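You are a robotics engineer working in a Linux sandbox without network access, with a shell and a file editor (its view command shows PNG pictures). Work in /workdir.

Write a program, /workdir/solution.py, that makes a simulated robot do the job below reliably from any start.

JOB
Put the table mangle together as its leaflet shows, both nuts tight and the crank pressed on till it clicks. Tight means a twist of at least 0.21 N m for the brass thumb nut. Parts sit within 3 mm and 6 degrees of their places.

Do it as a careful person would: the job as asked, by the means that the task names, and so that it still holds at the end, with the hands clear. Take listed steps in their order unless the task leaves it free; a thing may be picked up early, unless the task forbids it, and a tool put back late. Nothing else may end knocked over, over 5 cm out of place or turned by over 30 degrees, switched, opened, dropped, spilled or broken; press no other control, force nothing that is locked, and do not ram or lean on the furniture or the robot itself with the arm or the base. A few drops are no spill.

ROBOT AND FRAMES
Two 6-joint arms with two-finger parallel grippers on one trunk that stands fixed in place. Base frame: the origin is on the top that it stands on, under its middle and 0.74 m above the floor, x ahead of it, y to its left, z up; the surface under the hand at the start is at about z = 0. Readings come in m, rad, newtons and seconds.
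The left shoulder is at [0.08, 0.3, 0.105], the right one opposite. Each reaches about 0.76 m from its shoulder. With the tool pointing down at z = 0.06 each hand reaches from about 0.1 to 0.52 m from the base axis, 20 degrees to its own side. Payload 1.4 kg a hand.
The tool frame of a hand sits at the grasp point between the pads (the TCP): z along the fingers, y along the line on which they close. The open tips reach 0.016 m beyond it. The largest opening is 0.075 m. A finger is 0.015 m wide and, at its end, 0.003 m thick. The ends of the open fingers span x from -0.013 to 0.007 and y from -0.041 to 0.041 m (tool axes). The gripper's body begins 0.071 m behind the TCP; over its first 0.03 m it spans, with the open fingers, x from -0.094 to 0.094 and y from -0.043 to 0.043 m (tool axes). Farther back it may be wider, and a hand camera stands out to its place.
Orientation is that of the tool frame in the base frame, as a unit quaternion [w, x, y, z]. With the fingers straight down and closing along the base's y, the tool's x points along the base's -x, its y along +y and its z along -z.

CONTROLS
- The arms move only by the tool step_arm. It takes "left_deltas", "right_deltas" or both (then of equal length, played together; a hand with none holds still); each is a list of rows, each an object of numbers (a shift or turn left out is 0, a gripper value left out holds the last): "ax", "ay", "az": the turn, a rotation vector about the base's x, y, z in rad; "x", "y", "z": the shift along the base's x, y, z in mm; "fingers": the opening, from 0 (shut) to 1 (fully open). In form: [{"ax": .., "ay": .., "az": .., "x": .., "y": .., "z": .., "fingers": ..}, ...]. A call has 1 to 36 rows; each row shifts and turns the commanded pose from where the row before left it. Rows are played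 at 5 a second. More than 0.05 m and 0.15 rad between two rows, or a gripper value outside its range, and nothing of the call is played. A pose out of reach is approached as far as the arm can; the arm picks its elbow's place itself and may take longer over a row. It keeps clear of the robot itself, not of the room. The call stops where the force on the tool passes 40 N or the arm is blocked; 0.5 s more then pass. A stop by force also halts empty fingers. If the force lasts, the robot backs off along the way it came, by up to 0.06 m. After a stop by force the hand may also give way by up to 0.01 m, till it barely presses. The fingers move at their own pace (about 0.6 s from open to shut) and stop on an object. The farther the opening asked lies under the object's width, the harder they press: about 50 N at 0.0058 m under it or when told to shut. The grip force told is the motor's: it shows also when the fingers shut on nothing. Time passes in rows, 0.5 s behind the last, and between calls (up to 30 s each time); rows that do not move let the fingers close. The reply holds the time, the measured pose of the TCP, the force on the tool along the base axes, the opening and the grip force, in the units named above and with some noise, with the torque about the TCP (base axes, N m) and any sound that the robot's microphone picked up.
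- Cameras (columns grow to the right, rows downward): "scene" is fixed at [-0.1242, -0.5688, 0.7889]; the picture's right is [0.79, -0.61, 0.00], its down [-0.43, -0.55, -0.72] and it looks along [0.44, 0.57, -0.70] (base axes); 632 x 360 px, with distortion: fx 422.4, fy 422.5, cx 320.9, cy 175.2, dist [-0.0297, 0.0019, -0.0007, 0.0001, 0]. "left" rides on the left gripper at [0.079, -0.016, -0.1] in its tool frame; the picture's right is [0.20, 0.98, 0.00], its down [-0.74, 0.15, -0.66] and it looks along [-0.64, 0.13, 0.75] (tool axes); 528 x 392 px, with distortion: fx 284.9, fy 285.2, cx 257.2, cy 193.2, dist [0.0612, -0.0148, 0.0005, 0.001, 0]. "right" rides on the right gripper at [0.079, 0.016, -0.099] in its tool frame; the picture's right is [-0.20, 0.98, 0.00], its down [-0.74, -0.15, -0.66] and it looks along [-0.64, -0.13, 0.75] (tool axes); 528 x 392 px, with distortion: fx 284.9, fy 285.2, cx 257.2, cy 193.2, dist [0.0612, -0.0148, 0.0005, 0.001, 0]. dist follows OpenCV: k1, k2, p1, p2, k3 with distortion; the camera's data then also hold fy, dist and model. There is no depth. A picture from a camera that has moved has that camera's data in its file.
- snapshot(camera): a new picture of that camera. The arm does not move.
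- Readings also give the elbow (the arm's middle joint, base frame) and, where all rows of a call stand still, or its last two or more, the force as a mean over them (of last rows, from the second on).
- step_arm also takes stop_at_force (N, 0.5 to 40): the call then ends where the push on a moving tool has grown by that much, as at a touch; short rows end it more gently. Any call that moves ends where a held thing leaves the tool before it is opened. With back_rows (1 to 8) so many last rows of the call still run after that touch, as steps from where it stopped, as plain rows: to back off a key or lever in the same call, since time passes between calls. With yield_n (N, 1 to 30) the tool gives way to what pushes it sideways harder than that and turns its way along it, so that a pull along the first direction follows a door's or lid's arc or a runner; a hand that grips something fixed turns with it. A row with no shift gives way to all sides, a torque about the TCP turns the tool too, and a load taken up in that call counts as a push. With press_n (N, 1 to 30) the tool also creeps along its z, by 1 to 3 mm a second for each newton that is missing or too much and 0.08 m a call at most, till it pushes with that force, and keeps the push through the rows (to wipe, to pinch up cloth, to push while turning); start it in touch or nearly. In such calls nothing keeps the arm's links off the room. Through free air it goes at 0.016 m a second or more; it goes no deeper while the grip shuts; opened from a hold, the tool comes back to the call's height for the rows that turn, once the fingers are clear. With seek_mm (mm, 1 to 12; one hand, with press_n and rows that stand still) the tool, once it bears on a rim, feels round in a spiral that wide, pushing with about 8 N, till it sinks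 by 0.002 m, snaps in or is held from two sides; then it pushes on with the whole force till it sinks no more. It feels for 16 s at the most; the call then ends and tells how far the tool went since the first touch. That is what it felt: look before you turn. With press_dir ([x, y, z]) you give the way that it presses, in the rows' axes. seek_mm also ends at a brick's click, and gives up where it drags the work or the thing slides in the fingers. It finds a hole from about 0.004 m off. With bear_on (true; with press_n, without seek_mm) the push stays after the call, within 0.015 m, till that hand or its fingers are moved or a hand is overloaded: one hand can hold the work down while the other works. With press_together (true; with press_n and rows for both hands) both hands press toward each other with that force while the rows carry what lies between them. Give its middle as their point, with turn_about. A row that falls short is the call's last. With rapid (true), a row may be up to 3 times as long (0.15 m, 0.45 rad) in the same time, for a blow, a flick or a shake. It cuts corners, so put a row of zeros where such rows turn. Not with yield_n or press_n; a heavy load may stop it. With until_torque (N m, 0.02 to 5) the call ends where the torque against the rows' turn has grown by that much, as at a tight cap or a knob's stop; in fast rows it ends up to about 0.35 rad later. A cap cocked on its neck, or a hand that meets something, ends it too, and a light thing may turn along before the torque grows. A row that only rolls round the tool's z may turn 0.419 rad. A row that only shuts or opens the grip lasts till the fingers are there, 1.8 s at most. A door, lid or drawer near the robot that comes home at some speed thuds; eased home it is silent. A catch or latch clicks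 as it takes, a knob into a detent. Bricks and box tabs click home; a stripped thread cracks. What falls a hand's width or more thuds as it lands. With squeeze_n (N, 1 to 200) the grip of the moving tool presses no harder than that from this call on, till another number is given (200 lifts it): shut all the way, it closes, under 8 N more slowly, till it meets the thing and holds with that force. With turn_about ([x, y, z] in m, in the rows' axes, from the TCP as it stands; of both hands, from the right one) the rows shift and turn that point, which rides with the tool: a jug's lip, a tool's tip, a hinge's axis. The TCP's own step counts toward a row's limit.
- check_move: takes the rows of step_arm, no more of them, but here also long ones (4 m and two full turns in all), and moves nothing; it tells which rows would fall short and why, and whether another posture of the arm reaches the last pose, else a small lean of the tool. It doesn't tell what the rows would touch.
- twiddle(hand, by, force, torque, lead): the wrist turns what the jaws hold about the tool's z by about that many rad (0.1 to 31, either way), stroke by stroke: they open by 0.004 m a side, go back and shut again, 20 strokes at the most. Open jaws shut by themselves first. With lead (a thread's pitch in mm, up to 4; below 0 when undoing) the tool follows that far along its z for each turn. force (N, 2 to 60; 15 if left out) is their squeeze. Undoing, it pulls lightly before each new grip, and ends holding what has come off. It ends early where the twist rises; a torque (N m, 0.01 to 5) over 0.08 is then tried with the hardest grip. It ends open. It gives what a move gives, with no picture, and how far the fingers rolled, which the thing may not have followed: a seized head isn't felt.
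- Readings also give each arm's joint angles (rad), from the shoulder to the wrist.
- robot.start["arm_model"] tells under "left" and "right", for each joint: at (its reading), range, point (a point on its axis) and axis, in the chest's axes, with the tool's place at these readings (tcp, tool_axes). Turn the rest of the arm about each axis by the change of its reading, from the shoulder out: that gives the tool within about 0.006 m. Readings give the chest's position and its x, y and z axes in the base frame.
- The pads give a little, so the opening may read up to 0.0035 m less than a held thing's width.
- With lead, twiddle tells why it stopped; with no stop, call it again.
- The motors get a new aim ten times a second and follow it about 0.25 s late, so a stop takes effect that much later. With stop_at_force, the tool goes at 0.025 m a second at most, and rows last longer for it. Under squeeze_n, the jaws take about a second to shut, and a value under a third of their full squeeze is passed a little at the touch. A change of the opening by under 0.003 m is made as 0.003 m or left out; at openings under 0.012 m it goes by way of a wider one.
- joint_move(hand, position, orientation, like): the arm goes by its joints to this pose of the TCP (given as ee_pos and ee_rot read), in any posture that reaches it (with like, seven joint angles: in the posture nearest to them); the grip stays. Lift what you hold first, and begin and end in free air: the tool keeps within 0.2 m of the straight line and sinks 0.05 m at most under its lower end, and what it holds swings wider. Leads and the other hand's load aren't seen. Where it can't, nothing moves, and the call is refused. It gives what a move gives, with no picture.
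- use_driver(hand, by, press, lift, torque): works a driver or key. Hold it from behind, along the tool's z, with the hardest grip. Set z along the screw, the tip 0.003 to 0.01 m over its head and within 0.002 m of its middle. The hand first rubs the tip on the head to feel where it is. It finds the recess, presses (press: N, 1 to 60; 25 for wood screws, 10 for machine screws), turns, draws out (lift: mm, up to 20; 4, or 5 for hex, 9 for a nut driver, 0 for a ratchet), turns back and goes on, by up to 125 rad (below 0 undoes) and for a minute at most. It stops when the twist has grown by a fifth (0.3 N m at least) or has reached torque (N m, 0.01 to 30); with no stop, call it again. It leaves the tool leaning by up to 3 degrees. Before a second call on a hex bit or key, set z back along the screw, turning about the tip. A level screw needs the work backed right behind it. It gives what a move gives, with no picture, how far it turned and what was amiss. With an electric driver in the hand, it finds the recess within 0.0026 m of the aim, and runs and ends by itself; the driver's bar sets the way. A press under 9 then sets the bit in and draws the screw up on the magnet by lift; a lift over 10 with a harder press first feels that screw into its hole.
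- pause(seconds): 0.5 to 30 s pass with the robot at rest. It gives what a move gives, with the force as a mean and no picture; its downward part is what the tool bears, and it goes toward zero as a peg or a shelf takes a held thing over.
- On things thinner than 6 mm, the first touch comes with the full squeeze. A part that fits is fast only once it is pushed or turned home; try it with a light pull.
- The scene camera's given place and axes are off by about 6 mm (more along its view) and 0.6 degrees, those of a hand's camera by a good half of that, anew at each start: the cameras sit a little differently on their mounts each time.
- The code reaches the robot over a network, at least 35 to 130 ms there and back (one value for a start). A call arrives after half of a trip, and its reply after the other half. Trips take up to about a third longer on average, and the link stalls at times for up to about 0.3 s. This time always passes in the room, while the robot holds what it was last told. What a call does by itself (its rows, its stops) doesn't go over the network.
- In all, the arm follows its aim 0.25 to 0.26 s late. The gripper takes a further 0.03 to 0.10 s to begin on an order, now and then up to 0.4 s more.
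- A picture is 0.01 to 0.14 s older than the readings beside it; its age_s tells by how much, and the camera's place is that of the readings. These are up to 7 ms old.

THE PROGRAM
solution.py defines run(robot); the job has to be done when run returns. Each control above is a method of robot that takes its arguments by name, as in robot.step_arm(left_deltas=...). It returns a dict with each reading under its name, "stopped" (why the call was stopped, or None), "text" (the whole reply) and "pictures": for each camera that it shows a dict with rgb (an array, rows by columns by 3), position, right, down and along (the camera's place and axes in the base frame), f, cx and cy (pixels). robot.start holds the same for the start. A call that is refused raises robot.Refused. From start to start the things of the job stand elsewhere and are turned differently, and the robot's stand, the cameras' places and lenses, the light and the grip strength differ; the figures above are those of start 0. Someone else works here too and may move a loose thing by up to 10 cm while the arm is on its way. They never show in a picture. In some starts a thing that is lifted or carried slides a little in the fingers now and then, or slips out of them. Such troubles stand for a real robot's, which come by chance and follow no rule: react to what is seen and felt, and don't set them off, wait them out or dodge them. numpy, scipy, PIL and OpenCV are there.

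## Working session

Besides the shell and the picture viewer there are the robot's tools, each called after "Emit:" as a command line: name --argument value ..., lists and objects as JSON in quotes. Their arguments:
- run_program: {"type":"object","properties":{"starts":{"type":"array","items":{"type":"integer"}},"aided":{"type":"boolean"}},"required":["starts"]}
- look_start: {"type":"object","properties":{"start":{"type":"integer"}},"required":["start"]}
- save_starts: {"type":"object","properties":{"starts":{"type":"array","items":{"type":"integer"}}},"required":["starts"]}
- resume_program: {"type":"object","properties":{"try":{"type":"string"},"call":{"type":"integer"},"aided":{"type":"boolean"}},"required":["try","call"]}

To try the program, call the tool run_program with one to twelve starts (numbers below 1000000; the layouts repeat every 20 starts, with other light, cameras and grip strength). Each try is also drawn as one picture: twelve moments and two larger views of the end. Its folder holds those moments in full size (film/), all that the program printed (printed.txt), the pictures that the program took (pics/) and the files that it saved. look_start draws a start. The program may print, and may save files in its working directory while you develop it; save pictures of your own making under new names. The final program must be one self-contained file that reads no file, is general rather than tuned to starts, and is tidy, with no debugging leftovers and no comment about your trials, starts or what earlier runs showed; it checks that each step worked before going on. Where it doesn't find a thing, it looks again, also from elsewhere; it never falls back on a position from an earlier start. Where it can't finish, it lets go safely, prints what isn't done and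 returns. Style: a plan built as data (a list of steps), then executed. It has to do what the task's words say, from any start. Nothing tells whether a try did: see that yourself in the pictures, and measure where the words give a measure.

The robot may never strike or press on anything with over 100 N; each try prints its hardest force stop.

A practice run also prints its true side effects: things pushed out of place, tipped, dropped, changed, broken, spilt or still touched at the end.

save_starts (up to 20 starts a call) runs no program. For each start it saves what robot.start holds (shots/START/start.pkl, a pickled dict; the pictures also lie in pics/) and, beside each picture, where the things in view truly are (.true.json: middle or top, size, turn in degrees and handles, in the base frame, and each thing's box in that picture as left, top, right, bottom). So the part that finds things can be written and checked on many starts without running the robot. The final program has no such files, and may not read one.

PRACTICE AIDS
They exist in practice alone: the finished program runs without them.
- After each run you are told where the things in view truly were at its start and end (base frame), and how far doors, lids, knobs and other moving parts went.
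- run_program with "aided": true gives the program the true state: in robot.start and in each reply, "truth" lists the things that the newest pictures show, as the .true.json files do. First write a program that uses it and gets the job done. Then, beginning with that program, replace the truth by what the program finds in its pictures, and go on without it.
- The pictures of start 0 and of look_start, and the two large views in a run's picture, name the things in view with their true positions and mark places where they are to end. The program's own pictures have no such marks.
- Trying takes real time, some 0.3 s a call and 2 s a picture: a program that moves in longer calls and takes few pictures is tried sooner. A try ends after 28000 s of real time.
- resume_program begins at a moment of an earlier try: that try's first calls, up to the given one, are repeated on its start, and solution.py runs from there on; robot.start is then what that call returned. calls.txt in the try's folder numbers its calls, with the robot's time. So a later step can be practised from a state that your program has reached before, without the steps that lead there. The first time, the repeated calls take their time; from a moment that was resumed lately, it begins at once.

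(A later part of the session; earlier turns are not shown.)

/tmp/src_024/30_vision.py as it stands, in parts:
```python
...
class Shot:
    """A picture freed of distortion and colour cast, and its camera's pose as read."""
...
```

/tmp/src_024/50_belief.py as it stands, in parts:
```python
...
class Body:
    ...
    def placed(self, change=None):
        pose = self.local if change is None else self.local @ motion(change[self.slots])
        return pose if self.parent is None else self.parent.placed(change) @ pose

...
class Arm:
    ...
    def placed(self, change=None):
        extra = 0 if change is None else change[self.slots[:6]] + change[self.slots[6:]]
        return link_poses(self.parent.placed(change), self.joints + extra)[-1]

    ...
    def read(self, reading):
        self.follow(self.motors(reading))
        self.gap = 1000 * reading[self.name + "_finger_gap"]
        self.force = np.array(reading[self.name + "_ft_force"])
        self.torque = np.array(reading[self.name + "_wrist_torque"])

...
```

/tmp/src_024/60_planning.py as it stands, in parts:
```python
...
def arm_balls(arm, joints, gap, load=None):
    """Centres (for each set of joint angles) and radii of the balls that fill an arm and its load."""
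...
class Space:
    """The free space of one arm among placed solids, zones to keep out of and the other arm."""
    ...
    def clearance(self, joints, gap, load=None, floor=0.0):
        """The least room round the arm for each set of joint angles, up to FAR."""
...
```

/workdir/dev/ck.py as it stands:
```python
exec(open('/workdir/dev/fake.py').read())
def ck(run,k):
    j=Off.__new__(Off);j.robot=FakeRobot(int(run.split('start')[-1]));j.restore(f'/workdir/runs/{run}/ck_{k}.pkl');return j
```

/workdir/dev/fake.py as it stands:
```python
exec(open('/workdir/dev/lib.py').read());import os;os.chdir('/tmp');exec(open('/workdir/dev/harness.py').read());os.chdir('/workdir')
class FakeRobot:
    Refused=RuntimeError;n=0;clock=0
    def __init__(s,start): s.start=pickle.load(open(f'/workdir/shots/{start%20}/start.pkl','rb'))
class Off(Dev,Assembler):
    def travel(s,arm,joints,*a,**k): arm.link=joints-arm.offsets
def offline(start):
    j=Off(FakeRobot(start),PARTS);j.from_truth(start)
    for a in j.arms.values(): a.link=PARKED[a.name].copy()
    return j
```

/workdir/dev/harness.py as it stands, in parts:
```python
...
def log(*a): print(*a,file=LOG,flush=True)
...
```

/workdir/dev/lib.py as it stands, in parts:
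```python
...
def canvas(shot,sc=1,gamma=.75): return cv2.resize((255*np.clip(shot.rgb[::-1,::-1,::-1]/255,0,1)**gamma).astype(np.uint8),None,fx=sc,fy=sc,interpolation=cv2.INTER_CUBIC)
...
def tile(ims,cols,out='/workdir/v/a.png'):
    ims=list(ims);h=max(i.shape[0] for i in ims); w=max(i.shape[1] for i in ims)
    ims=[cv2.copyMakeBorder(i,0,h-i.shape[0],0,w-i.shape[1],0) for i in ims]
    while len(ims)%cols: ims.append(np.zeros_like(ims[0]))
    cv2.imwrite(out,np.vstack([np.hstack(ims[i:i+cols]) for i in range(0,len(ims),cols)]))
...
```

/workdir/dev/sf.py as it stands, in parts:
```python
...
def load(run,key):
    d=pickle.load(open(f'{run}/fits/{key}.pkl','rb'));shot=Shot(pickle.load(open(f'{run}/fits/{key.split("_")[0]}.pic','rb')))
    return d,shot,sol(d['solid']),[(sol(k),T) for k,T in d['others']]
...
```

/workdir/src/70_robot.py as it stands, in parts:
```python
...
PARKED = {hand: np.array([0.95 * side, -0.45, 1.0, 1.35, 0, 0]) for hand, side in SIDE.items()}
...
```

View /workdir/v/a.png

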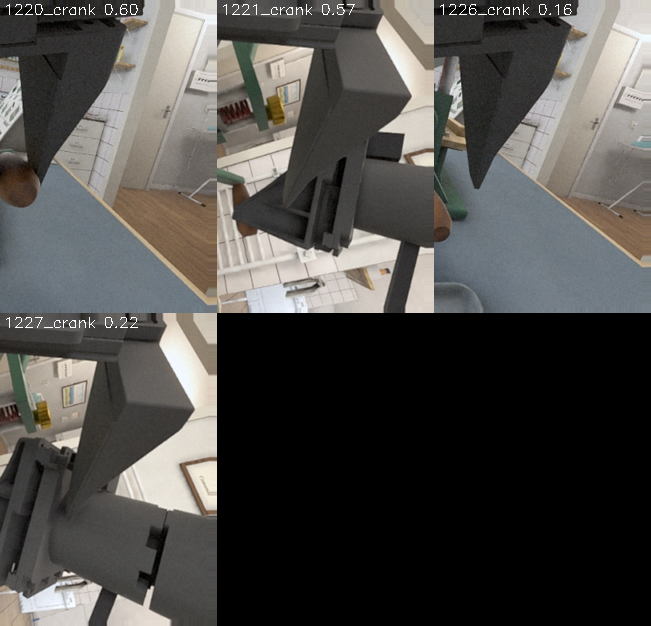

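```bash
cd /workdir; export OMP_NUM_THREADS=1; cat src/40_arm.py | sed -n 1,116p; sed -n 128,228p src/50_belief.py; tail -4 runs/024_start0/calls.txt | cut -c1-300; tail -3 runs/024_start0/stiff.txt | cut -c1-400; python3 - <<'E'
exec(open('/workdir/dev/lib.py').read())
tile([canvas(Shot(pickle.load(open(f'/workdir/runs/024_start0/fits/{n}.pic','rb'))),1) for n in (1220,1221,1226,1227)],2)
E
```

```text
# ----------------------------------------------------------------------------
# The arm: kinematics and shape. Joints: base, shoulder, elbow, pitch, yaw, roll.
# ----------------------------------------------------------------------------

SIDE = {"left": 1, "right": -1}
UPPER, FORE, BEND = 264.0, math.hypot(245, 60), math.atan2(60, 245)
LINKS = np.array([(0, 0, 0), (20, 0, 105), (0, 0, UPPER), (-60, 0, 245), (0, 0, 74), (0, 0, 0), (44, 0, 166.4)])
AXES = (2, 1, 1, 1, 0, 2)
LOWEST = np.array([-2.58, -1.535, BEND + 0.22, -1.535, -1.535, -2.059])
HIGHEST = np.array([2.58, 2.059, 3.054, 1.535, 1.535, 2.059])
FULL_GAP, TIP = 75.0, 15.0


def arm_base(hand):
    return shift(60, 300 * SIDE[hand], 0)


def camera_mount(hand):
    mount = shift(79.2, -16 * SIDE[hand], -99.6)
    mount[:3, :3] = Rotation.from_euler("xyz", [-41.107, 0, 90 - 11.7 * SIDE[hand]], degrees=True).as_matrix()
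    return mount


def link_poses(base, joints):
    """The poses of the six links and of the tool, for one set of joint angles or a stack of them."""
    joints = np.asarray(joints, float)
    cos, sin = np.cos(joints), np.sin(joints)
    pose, poses = base, []
    for k, axis in enumerate(AXES):
        i, j = (axis + 1) % 3, (axis + 2) % 3
        step = np.tile(shift(*LINKS[k]), joints.shape[:-1] + (1, 1))
        step[..., i, i] = step[..., j, j] = cos[..., k]
        step[..., j, i], step[..., i, j] = sin[..., k], -sin[..., k]
        pose = pose @ step
        poses.append(pose)
    return poses + [pose @ shift(*LINKS[6])]


def solve_joints(base, tool):
    """Joint angles for a tool pose or a stack of them; nan where the arm is too short."""
    tool = inverse(base) @ tool
    wrist = tool[..., :3, 3] - tool[..., :3, :3] @ LINKS[6]
    swing = np.arctan2(wrist[..., 1], wrist[..., 0])
    cos, sin = np.cos(swing)[..., None], np.sin(swing)[..., None]
    out, side = cos * tool[..., 0, :] + sin * tool[..., 1, :], cos * tool[..., 1, :] - sin * tool[..., 0, :]
    pitch = np.arctan2(out[..., 2], tool[..., 2, 2]) % (2 * math.pi)
    far = np.hypot(wrist[..., 0], wrist[..., 1]) - LINKS[1, 0] - LINKS[4, 2] * np.sin(pitch)
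    high = wrist[..., 2] - LINKS[1, 2] - LINKS[4, 2] * np.cos(pitch)
    cosine = (far ** 2 + high ** 2 - UPPER ** 2 - FORE ** 2) / (2 * UPPER * FORE)
    elbow = np.arccos(np.where(np.abs(cosine) < 1, cosine, np.nan))
    shoulder = np.arctan2(far, high) - np.arctan2(FORE * np.sin(elbow), UPPER + FORE * np.cos(elbow))
    return np.stack([swing, shoulder, elbow + BEND, pitch - shoulder - elbow - BEND,
                     -np.arcsin(np.clip(side[..., 2], -1, 1)), np.arctan2(side[..., 0], side[..., 1])], -1)


def joint_room(joints):
    """How far the joints are from their limits, the stretched arm and the wrist's dead point."""
    room = np.minimum(joints - LOWEST, HIGHEST - joints).min(-1)
    room = np.minimum(room, np.minimum(0.8 * (joints[..., 2] - BEND - 0.36), 1.4 - np.abs(joints[..., 4])))
    return np.nan_to_num(room, nan=-9.0)


def finger_pieces(side, gap):
    def section(z, near, outer):
        part = (9.8 - z) / 66.8
        return [(x, y, z) for x in (near, -6 - 62 * part) for y in (-0.8 + 3.9 * part, outer)]

    tip = [(x, y, z) for x, z in ((7.9, 13.2), (-6, 9.8)) for y in (-0.8, 2.4)]
    knee, root = section(-13, 7.7, 7.2), section(-55.1, 7.9, 24.5)
    foot = [(x, y, -64) for x in (7.9, -68) for y in (4.1, 24.5)]
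    return [Hull((np.array(corners) + gap / 2 * Y) * (1, side, 1), "grey") for corners in (tip + knee, knee + root + foot)]


@lru_cache(maxsize=None)
def fingers_solid(gap):
    return Solid(finger_pieces(1, gap) + finger_pieces(-1, gap), 2.5)


OWN_PALM = Solid([box((-94, 12), (-75, 75), (-110, -62), "grey")], 50)
WRIST = Solid([box((-96, 12), (-45, 45), (-95, -62), "grey"), Rod((-44, 0, -95), (-44, 0, -200), 36, "grey"),
               Rod((-15, 0, -114), (100, 0, -108), 22, "grey")], 50)


def finger_balls():
    """Balls (x, y, z, radius) that fill the finger whose pad lies at y = 0."""
    balls = []
    for z, far, radius in ((13, -8, 2), (9.5, -11, 2), (5.5, -14, 2.3), (1, -17, 2.7), (-5, -22, 3.2), (-12, -28, 3.8),
                           (-21, -36, 5.5), (-32, -50, 8), (-45, -76, 10.5), (-59, -98, 13.5)):
        balls += [(x, radius, z, radius) for x in spread(far + radius, 8 - radius, 1.7 * radius)]
    return np.array(balls)


def ball_row(start, end, radius):
    count = int(np.linalg.norm(np.subtract(end, start)) / radius) + 2
    return [(*point, radius) for point in np.linspace(start, end, count)]


FINGER_BALLS = finger_balls()
LINK_BALLS = {
    1: np.array(ball_row((0, 0, 110), (0, 0, 215), 36) + [(0, 0, UPPER, 48)]),
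    2: np.array(ball_row((-60, 0, 40), (-60, 0, 245), 33) + [(-55, 0, 30, 44)]),
    3: np.array(ball_row((0, 0, 0), (-45, 0, 40), 36) + [(-66, 0, 74, 42)]),
    5: np.array(ball_row((0, 0, 0), (0, 0, 60), 36)),
}
BASE_BALLS = np.array(ball_row((0, 0, 20), (0, 0, 70), 44) + [(20, y, 105, 38) for y in (-14, 14)])


@lru_cache(maxsize=None)
def hand_balls(hand, gap):
    palm = [(x, y, -80, 13) for x in spread(-83, -1, 21) for y in spread(-31, 31, 23)]
    camera = camera_mount(hand)
    bracket = ball_row((-15, 0, -116), camera[:3, 3] - 14 * camera[:3, 2], 11) + [(*apply(camera, -12 * Z), 19)]
    fingers = [(FINGER_BALLS + (0, gap / 2, 0, 0)) * (1, s, 1, 1) for s in BOTH]
    return np.vstack([*fingers, palm, bracket])
    @property
    def joints(self):
        return self.link + self.offsets

    @property
    def solid(self):
        return fingers_solid(round(self.gap, 1))

    @property
    def burden(self):
        """Points on the load, in the tool's frame."""
        return None if self.load is None else apply(self.load.local, self.load.kind.load)

    def placed(self, change=None):
        extra = 0 if change is None else change[self.slots[:6]] + change[self.slots[6:]]
        return link_poses(self.parent.placed(change), self.joints + extra)[-1]

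    def correct(self, change):
        self.error = self.error + change

    def solve(self, tool):
        return solve_joints(self.parent.local, tool)

    def room(self, joints):
        return joint_room(joints - self.offsets)

    def motors(self, reading):
        w, x, y, z = reading[self.name + "_ee_rot"]
        pose = shift(*1000 * np.array(reading[self.name + "_ee_pos"]))
        pose[:3, :3] = Rotation.from_quat([x, y, z, w]).as_matrix()
        return solve_joints(arm_base(self.name), pose)

    def read(self, reading):
        self.follow(self.motors(reading))
        self.gap = 1000 * reading[self.name + "_finger_gap"]
        self.force = np.array(reading[self.name + "_ft_force"])
        self.torque = np.array(reading[self.name + "_wrist_torque"])

    def follow(self, motors):
        self.motor_joints = np.where(np.isfinite(motors), motors, self.link)
        self.link = np.clip(self.link, self.motor_joints - BACKLASH, self.motor_joints + BACKLASH)

    def lead(self, joints, force, point):
        """How far the joints' aims must lead for the tool to exert a force at one of its points."""
        poses = link_poses(self.parent.local, joints)
        levers = apply(poses[-1], point) - np.array([pose[:3, 3] for pose in poses[:6]])
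        return (np.cross(levers, force) * [pose[:3, axis] for pose, axis in zip(poses, AXES)]).sum(1) / STIFFNESS

    def bear(self, weight, point):
        self.weight, self.weighs_at = weight, point
        self.drive_doubt[12] = self.drive_doubt[:, 12] = 0
        self.drive_doubt[12, 12] = (0.25 * weight) ** 2

    def rows(self, path, fingers, leads):
        """The rows for a path of joint angles; each joint is led by what friction and loads hold back."""
        rows, last = [], self.joints
        for joints, lead in zip(path, np.broadcast_to(leads, path.shape)):
            moving = np.abs(joints - last) * LEVER > 0.2
            self.push = np.where(moving, np.sign(joints - last), self.push)
            last = np.where(moving, joints, last)
            lead = lead + self.bias + self.push * self.band + self.lead(joints, self.weight * Z, self.weighs_at)
            aim = link_poses(arm_base(self.name), np.clip(joints - self.offsets + lead, LOWEST, HIGHEST))[-1]
            step = np.round((aim - self.aim)[:3, 3], 1)
            spin = np.round(Rotation.from_matrix(aim[:3, :3] @ self.aim[:3, :3].T).as_rotvec(), 3)
            self.aim[:3, 3] += step
            self.aim[:3, :3] = turn(spin)[:3, :3] @ self.aim[:3, :3]
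            rows.append(dict(zip(("x", "y", "z", "ax", "ay", "az"), map(float, [*step, *spin]))))
            if fingers is not None:
                rows[-1]["fingers"] = float(np.clip(fingers / FULL_GAP, 0, 1))
        return rows

    def lose_aim(self):
        """A move has fallen short, so that the robot's aim is known only from where the arm rests."""
        self.bias = np.clip(self.bias, -0.3 * DEG, 0.3 * DEG)
        lead = self.bias + self.push * self.band + self.lead(self.joints, self.weight * Z, self.weighs_at)
        self.aim = link_poses(arm_base(self.name), self.motor_joints + lead)[-1]
        self.drive_doubt[:6, :6] += np.diag(FRICTION ** 2)

    def travelled(self, distance):
        """After a move the small errors are partly new."""
        keep = 0.99 * math.exp(-distance / 0.3)
        self.error[6:] *= keep
        self.belief.loosen(self.slots[6:], SLACK_SIGMA * math.sqrt(1 - keep ** 2), keep)
        drift = (0.012 + 0.08 * (1 - keep)) * DEG
        self.drive_doubt += np.diag(np.square(np.r_[np.full(6, drift), 0.015 * FRICTION, 0]))

    def learn_drive(self, moved):
        """A joint that was moved in free air rests on an edge of its friction band."""
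        base = arm_base(self.name)
        command = solve_joints(base, self.aim)
        scatter = np.array([solve_joints(base, self.aim @ motion(step)) - command for step in np.diag(AIM_SIGMA)])[:, moved]
        slope = np.c_[np.eye(6), np.diag(self.push), self.lead(self.joints, Z, self.weighs_at)][moved]
        surprise = (command - self.motor_joints)[moved] - slope @ np.r_[self.bias, self.band, self.weight]
        cross = self.drive_doubt @ slope.T
        trust = np.linalg.inv(slope @ cross + scatter.T @ scatter + (0.06 * DEG) ** 2 * np.eye(len(slope)))
        if np.isfinite(trust).all():
            gain = cross @ trust / max(1.0, math.sqrt(surprise @ trust @ surprise) / 4)
            change = gain @ surprise
            self.bias, self.weight = np.clip(self.bias + change[:6], -2 * DEG, 2 * DEG), self.weight + change[12]
            self.band = np.clip(self.band + change[6:12], 0.2 * FRICTION, 3 * FRICTION)
            self.drive_doubt -= (gain @ cross.T + cross @ gain.T) / 2
1226 2173.6 s snapshot
1227 2174.3 s snapshot
1228 2183.6 s step_arm
1229 2185.0 s step_arm
right 0.17044002228970007 0.2578608204250057 1.8780756205147195 0.6400196700622143 -0.5004032891891432 -1.4711848565616366 0.15016237467614793 0.27578466802254353 1.8609050098284066 0.5720941098269978 -0.4893711580681042 -1.4779820714087089 8.3 -1.5 -0.8 0.37 0.53 0.21
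right 0.09278646374025867 0.18490897416424923 1.8075387404286833 0.7417361791418293 -0.5115856515946223 -1.5455723216336956 0.0971202510612991 0.21612064759095106 1.810734241827848 0.7040526455742611 -0.4992555850293531 -1.5405371887835857 3.4 1.9 -4.1 -0.13 0.05 -0.13
left -2.1742220483831183 -0.24356590221398955 1.0031193499203042 3.915508659511781 -0.09450950853066412 2.982018278052909 -2.177042643803655 -0.24362521015457017 0.9935811027082109 3.916673479255503 -0.08238063049907013 2.9726885686471824 -0.1 -1.0 1.6 0.02 -0.03 -0.02
```

View /workdir/v/a.png

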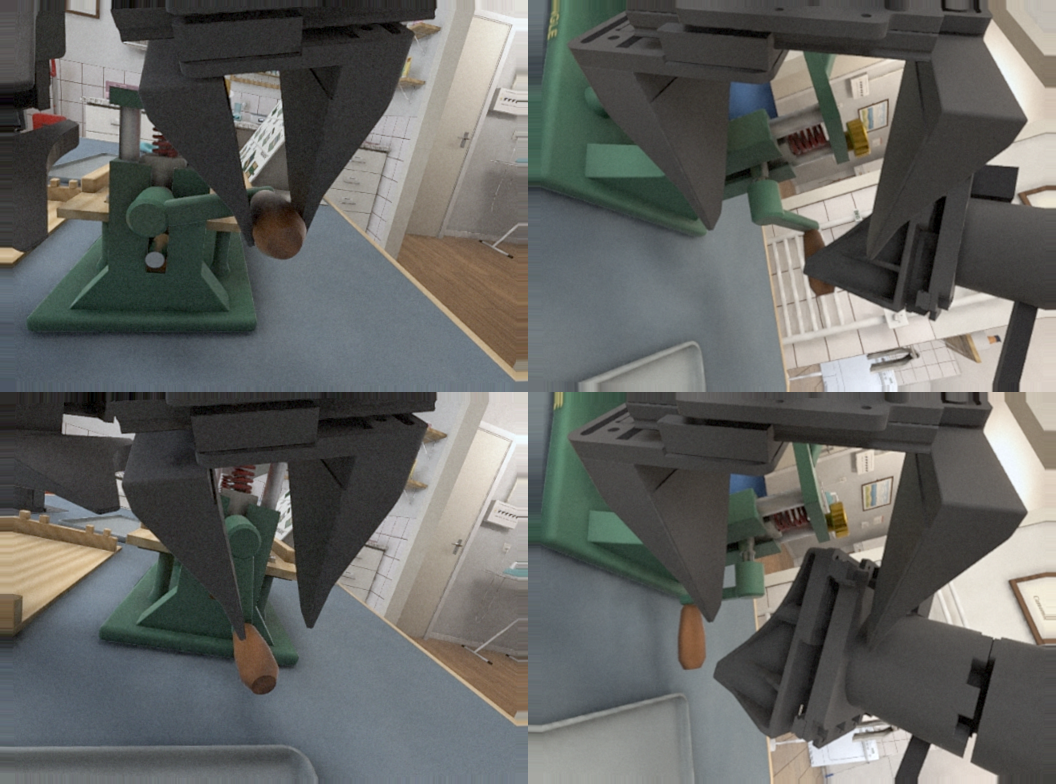

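```bash
cd /workdir; export OMP_NUM_THREADS=1; cat src/60_planning.py; sed -n 2377,2389p runs/024_start0/log.txt | grep File; grep -n "play #12[01]" runs/024_start0/log.txt | cut -c1-60 | tail -12; wc -l runs/024_start0/stiff.txt; tail -12 runs/024_start0/stiff.txt | cut -c1-30
```

```text
# ----------------------------------------------------------------------------
# Free space, routes and viewpoints
# ----------------------------------------------------------------------------

POLE_RADIUS = 75.0
FAR = 40.0
DICE = np.random.default_rng(0)


def box_distance(points, middle, half):
    out = np.abs(points - middle) - half
    return np.linalg.norm(np.maximum(out, 0), axis=-1) + np.minimum(out.max(-1), 0)


def leeway(arm, joints, gap):
    """How far the hand is from the zones round the arms' feet that the robot itself keeps it out of."""
    poses, balls = link_poses(np.eye(4), joints - arm.offsets), hand_balls(arm.name, round(gap))
    balls = balls[(balls[:, 3] > 7) | (np.arange(len(balls)) % 3 == 0)]
    centres = apply(poses[-1], balls[:, :3])
    feet = [box_distance(centres, (0, y, 0), (22, 82, 54)) for y in (0, -600 * SIDE[arm.name])]
    turret = box_distance(centres @ poses[0][:, :3, :3], (10, 0, 116), (37, 15, 28))
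    return (np.min([*feet, turret], 0) - balls[:, 3] - 21).min(1)


def arm_balls(arm, joints, gap, load=None):
    """Centres (for each set of joint angles) and radii of the balls that fill an arm and its load."""
    poses = link_poses(arm.parent.local, joints)
    groups = [(poses[k], balls) for k, balls in LINK_BALLS.items()] + [(poses[-1], hand_balls(arm.name, round(gap)))]
    if load is not None:
        groups.append((poses[-1], np.c_[load, np.full(len(load), 2.0)]))
    return (np.concatenate([apply(pose, balls[:, :3]) for pose, balls in groups], -2),
            np.concatenate([balls[:, 3] for _, balls in groups]))


class Space:
    """The free space of one arm among placed solids, zones to keep out of and the other arm."""

    def __init__(self, arm, placed, zones, other, other_postures):
        self.arm, self.zones = arm, zones
        points = [apply(pose, solid.surface) for solid, pose in placed]
        self.tree = cKDTree(np.vstack(points + [-1000 * Z]), balanced_tree=False, compact_nodes=False)
        centres, radii = arm_balls(other, np.atleast_2d(other_postures), other.gap)
        picks = (radii > 10) | (np.arange(len(radii)) % 6 == 0)
        bases = [apply(each.parent.local, BASE_BALLS[:, :3]) for each in (arm, other)]
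        self.balls = np.vstack([*centres[:, picks], *bases])
        self.radii = np.r_[np.tile(radii[picks] + 20, len(centres)), BASE_BALLS[:, 3] + 5, BASE_BALLS[:, 3] + 14]

    def clearance(self, joints, gap, load=None, floor=0.0):
        """The least room round the arm for each set of joint angles, up to FAR."""
        joints = np.atleast_2d(joints)
        centres, radii = arm_balls(self.arm, joints, gap, load)
        upper = len(LINK_BALLS[1])
        room = np.minimum(centres[..., 2] - floor, np.hypot(centres[..., 0], centres[..., 1]) - POLE_RADIUS)
        for zone in self.zones:
            room = np.minimum(room, zone.distance(centres))
        for group in (radii < 15, radii >= 15):
            near = self.tree.query(centres[:, group], distance_upper_bound=FAR + radii[group].max())[0]
            room[:, group] = np.minimum(room[:, group], near)
        room = np.minimum(np.minimum((room - radii).min(1), leeway(self.arm, joints, gap)), FAR)
        picks = np.flatnonzero((radii > 10) | (np.arange(len(radii)) % 6 == 0))
        picks = picks[picks >= upper + len(LINK_BALLS[2])]
        outer = centres[:, picks]
        between = cdist(outer.reshape(-1, 3), self.balls).reshape(*outer.shape[:2], -1) - self.radii
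        own = np.linalg.norm(outer[:, :, None] - centres[:, None, :upper], axis=3) - radii[:upper] - 14
        return np.minimum(room, (np.minimum(between.min(2), own.min(2)) - radii[picks]).min(1))

    def passable(self, a, b, gap, load, margins):
        """Is the straight way between two postures clear? Near an end its own margin will do."""
        length = (np.abs(b - a) * LEVER).sum()
        parts = spread(0, 1, 12 / max(length, 1))
        needed = np.minimum(margins[1], np.minimum(margins[0] + 0.15 * length * parts,
                                                   margins[2] + 0.15 * length * (1 - parts)))
        joints = a + np.outer(parts, b - a)
        return all((self.clearance(joints[k::5], gap, load) >= needed[k::5]).all()
                   for k in (2, 0, 4, 1, 3) if k < len(parts))

    def route(self, start, goal, gap, load, margin):
        """Postures to pass through on a clear way, or None."""
        first, last = np.minimum(self.clearance(np.array([start, goal]), gap, load) - 1, margin)
        if self.passable(start, goal, gap, load, (first, margin, last)):
            return [goal]
        tools = link_poses(self.arm.parent.local, np.array([start, goal]))[-1]
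        for scatter in (0.1, 0.2, 0.35, 0.55):
            ends = []
            for end, tool, least in ((start, tools[0], first), (goal, tools[1], last)):
                lifts = DICE.uniform(0, 0.7, (60, 1)) * (0, -0.7, 0, -0.6, 0, 0)
                ways = np.vstack([end + lifts + scatter * DICE.normal(size=(60, 6)),
                                  [self.arm.solve(shift(z=up) @ tool) for up in (30, 60, 100)]])
                ways = ways[self.arm.room(ways) > 0.04]
                ways = ways[self.clearance(ways, gap, load) > margin]
                ways = ways[np.argsort(np.abs((ways - end) * LEVER).sum(1))]
                clear = (way for way in ways[:25] if self.passable(end, way, gap, load, (least, margin, margin)))
                ends.append([end] + [way for way, _ in zip(clear, range(8))])
            pairs = sorted(((a, b) for a in ends[0] for b in ends[1]),
                           key=lambda pair: np.abs(np.diff([start, *pair, goal], axis=0) * LEVER).sum())
            for a, b in pairs:
                if self.passable(a, b, gap, load, (first if a is start else margin, margin, last if b is goal else margin)):
                    return [way for way in (a, b) if way is not start and way is not goal] + [goal]
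        return None


def joint_path(arm, start, postures, pace=1.0):
    """Joint angles row by row through the postures, easing in and out."""
    points = np.array([start, *postures])
    fine = np.vstack([np.linspace(a, b, 40, endpoint=False) for a, b in zip(points, points[1:])] + [points[-1:]])
    tools = link_poses(arm.parent.local, fine)[-1]
    steps = np.array([apart(a, b) for a, b in zip(tools, tools[1:])]) / (36 * pace, 0.11 * pace)
    effort = np.r_[0, np.cumsum(np.maximum(steps.max(1), np.abs(np.diff(fine, axis=0)).max(1) / (0.14 * pace)) + 1e-9)]
    count = int(math.ceil(effort[-1])) + 2
    speeds = np.minimum(1, np.minimum(np.arange(count) + 0.6, np.arange(count)[::-1] + 0.4) / 1.6)
    marks = np.cumsum(speeds) / speeds.sum() * effort[-1]
    return np.stack([np.interp(marks, effort, column) for column in fine.T], 1)


def viewpoints(arm, target, distances):
    """Joint angles from which the camera sees a point just beyond the fingertips, or beside them."""
    rays = [(unit([0, -0.2, 1]), 15), (unit([-0.6, -0.3, 1]), 40), (unit([0.6, -0.3, 1]), 40)]
    rolls = np.array([turn(Z, roll) @ turn(unit(np.cross(ray, Z)), math.acos(ray[2]))
                      for ray, step in rays for roll in np.arange(0, 360, step) * DEG]) @ inverse(arm.camera.local)
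    eyes = np.array([shift(*target) @ turn(Z, bearing) @ turn(Y, (90 + dip) * DEG) @ shift(z=-distance)
                     for bearing in np.arange(0, 360, 15) * DEG for dip in (12, 25, 40, 55, 70) for distance in distances])
    joints = arm.solve(eyes[:, None] @ rolls)
    return joints[(arm.room(joints) > 0.08) & (np.abs(joints[..., 0]) < 2.1)]


@lru_cache(maxsize=None)
def open_sight(hand):
    """On a grid of directions from the camera: which of them pass the open fingers and the palm."""
    flat = np.stack(np.meshgrid(np.arange(-45, 46), np.arange(-33, 34), indexing="ij"), -1).reshape(-1, 2) / 50
    back = inverse(camera_mount(hand))
    depth = cast_all([(fingers_solid(FULL_GAP), back), (OWN_PALM, back)], unit(np.c_[flat, np.ones(len(flat))]))[0]
    passing = np.isinf(depth).reshape(91, 67).astype(np.uint8)
    return cv2.erode(passing, np.ones((7, 7)), borderType=cv2.BORDER_CONSTANT, borderValue=0).astype(bool)


def unhidden(hand, seen):
    """Which points, in the camera's frame, show well inside the picture and beside the fingers."""
    cells = np.clip(np.round(50 * seen[..., :2] / np.maximum(seen[..., 2:], 1)) + (45, 33), 0, (90, 66)).astype(int)
    return open_sight(hand)[cells[..., 0], cells[..., 1]] & (seen[..., 2] > 40)


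def sharpness(doubt, marks, eyes, shown):
    """How well a body's marks would be known after seeing those that show from each eye, on a log scale."""
    slopes = np.array([np.c_[np.eye(3), np.cross(np.eye(3), mark).T] for mark in marks])
    squares = slopes.swapaxes(1, 2) @ slopes
    rays = marks - eyes[:, None]
    weights = shown / (0.2 + (0.005 * np.linalg.norm(rays, axis=2)) ** 2) / 2
    along = np.einsum("mna,nai->mni", unit(rays), slopes)
    information = np.einsum("mn,nij->mij", weights, squares) - (along * weights[..., None]).swapaxes(1, 2) @ along
    left = np.linalg.inv(np.eye(6) + doubt @ information) @ doubt
    return -0.5 * np.log(np.einsum("mij,ji->m", left, squares.mean(0)))
  File "solution.py", line 1533, in <genexpr>
  File "solution.py", line 1111, in route
  File "solution.py", line 1084, in clearance
2320:      play #1201 r 1 off [ 2.3 -0.5  0.7] dq [-0.18  0.
2323:      play #1203 r 1 off [ 0.7 -1.8 -1.4] dq [-0.29  0.
2326:      play #1205 l 31 off [-2.5  2.1  3.9] dq [ 0.22 -1
2327:      play #1206 l 1 off [-2.6  2.1  3.5] dq [ 0.22 -1.
2328:      play #1207 l 1 off [-1.1  2.   2.2] dq [ 0.22 -0.
2329:      play #1209 r 1 off [ 0.8 -1.5 -1.2] dq [-0.29  0.
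2334:      play #1212 r 2 off [-0.2 -2.3  0.1] dq [-0.29  0.
2339:      play #1215 r 1 off [ 0.1 -2.8 -0.2] dq [-0.34  0.
2340:      play #1216 r 1 off [-0.  -1.3 -0.2] dq [-0.15 -0.
2342:      play #1217 r 6 off [-0.4 -3.1 -1.3] dq [-0.24 -0.
2344:      play #1218 r 16 off [ 0.2 -1.2  0.6] dq [-0.24 -0
2346:      play #1219 r 5 off [ 0.3 -1.2  0.5] dq [-0.14 -0.
690 runs/024_start0/stiff.txt
left -1.1231372624659441 0.534
left -1.12368938752477 0.53751
right 0.0864496055936815 0.449
right 0.10524586440064994 0.44
right 0.10946210908529859 0.44
right 0.11030230044759533 0.44
right 0.13209812114330094 0.44
right 0.128350078820224 0.4471
right 0.1517081376109219 0.457
right 0.17044002228970007 0.25
right 0.09278646374025867 0.18
left -2.1742220483831183 -0.24
```

```bash
cd /workdir; export OMP_NUM_THREADS=1; cat > /tmp/t3.py <<'E'
exec(open('/workdir/dev/ck.py').read())
for run in ('024_start0','024_start8','024_start5','024_start4','024_start6','024_start2'):
    j=ck(run,19);L,R=j.arms['left'],j.arms['right']
    rows=[l.split() for l in open(f'/workdir/runs/{run}/stiff.txt')]
    plays=[l for l in open(f'/workdir/runs/{run}/log.txt') if l.lstrip().startswith('play #') or ' down right' in l]
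    k=[i for i,l in enumerate(plays) if ' down right' in l][-1]-1
    ql=np.array([r for r in rows[:k] if r[0]=='left'][-1][7:13],float)
    out=[]
    for r in (rows[k-1],rows[k],rows[k+1]):
        for q in (np.array(r[7:13],float),np.array(r[1:7],float)):
            a,ra=arm_balls(R,q[None]+R.offsets,22);b,rb=arm_balls(L,ql[None]+L.offsets,75)
            d=cdist(a[0],b[0])-ra[:,None]-rb;out.append(d.min())
            sp=Space(R,[(t.solid,t.placed()) for t in j.things if t.name!='crank'],[],L,PARKED['left']);out.append(sp.clearance(q+R.offsets,22)[0])
    print(run,'arms',np.round(out[::2]),'things',np.round(out[1::2]),plays[k][:60].strip())
E
python3 /tmp/t3.py
```

```text
024_start0 arms [ 38.  41. -16. -31. -12. -15.] things [26. 25. 17. 12. 39. 40.] play #1223 r 28 off [24.6 -4.1  9.1] dq [-0.75  0.45 -
024_start8 arms [50. 52. -5. -7. -4.  6.] things [40. 40. 30. 33. 40. 40.] play #1391 r 24 off [19.2 -1.7  2.8] dq [-0.68  0.32 -
024_start5 arms [43. 44. 15.  2.  4.  2.] things [40. 40. 11. 12. 40. 40.] play #1133 r 28 off [14.3 -5.7 -2.3] dq [-0.54  0.89 -
024_start4 arms [ 52.  51.  -0.  -5. -12.  -3.] things [30. 28. 18. 19. 40. 40.] play #1205 r 24 off [10.4 -4.4  0.5] dq [-0.31  0.24 -
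024_start6 arms [48. 50. -3. -8. -5. -7.] things [28. 27. 14. 15. 39. 40.] play #1131 r 24 off [ 7.5 -1.1  1.2] dq [-0.23  0.31 -
024_start2 arms [49. 49. 24. 20. 25. 24.] things [40. 40. 14. 13. 40. 40.] play #1141 r 24 off [4.2 1.7 2.7] dq [ 0.02 -0.04 -0.2
```

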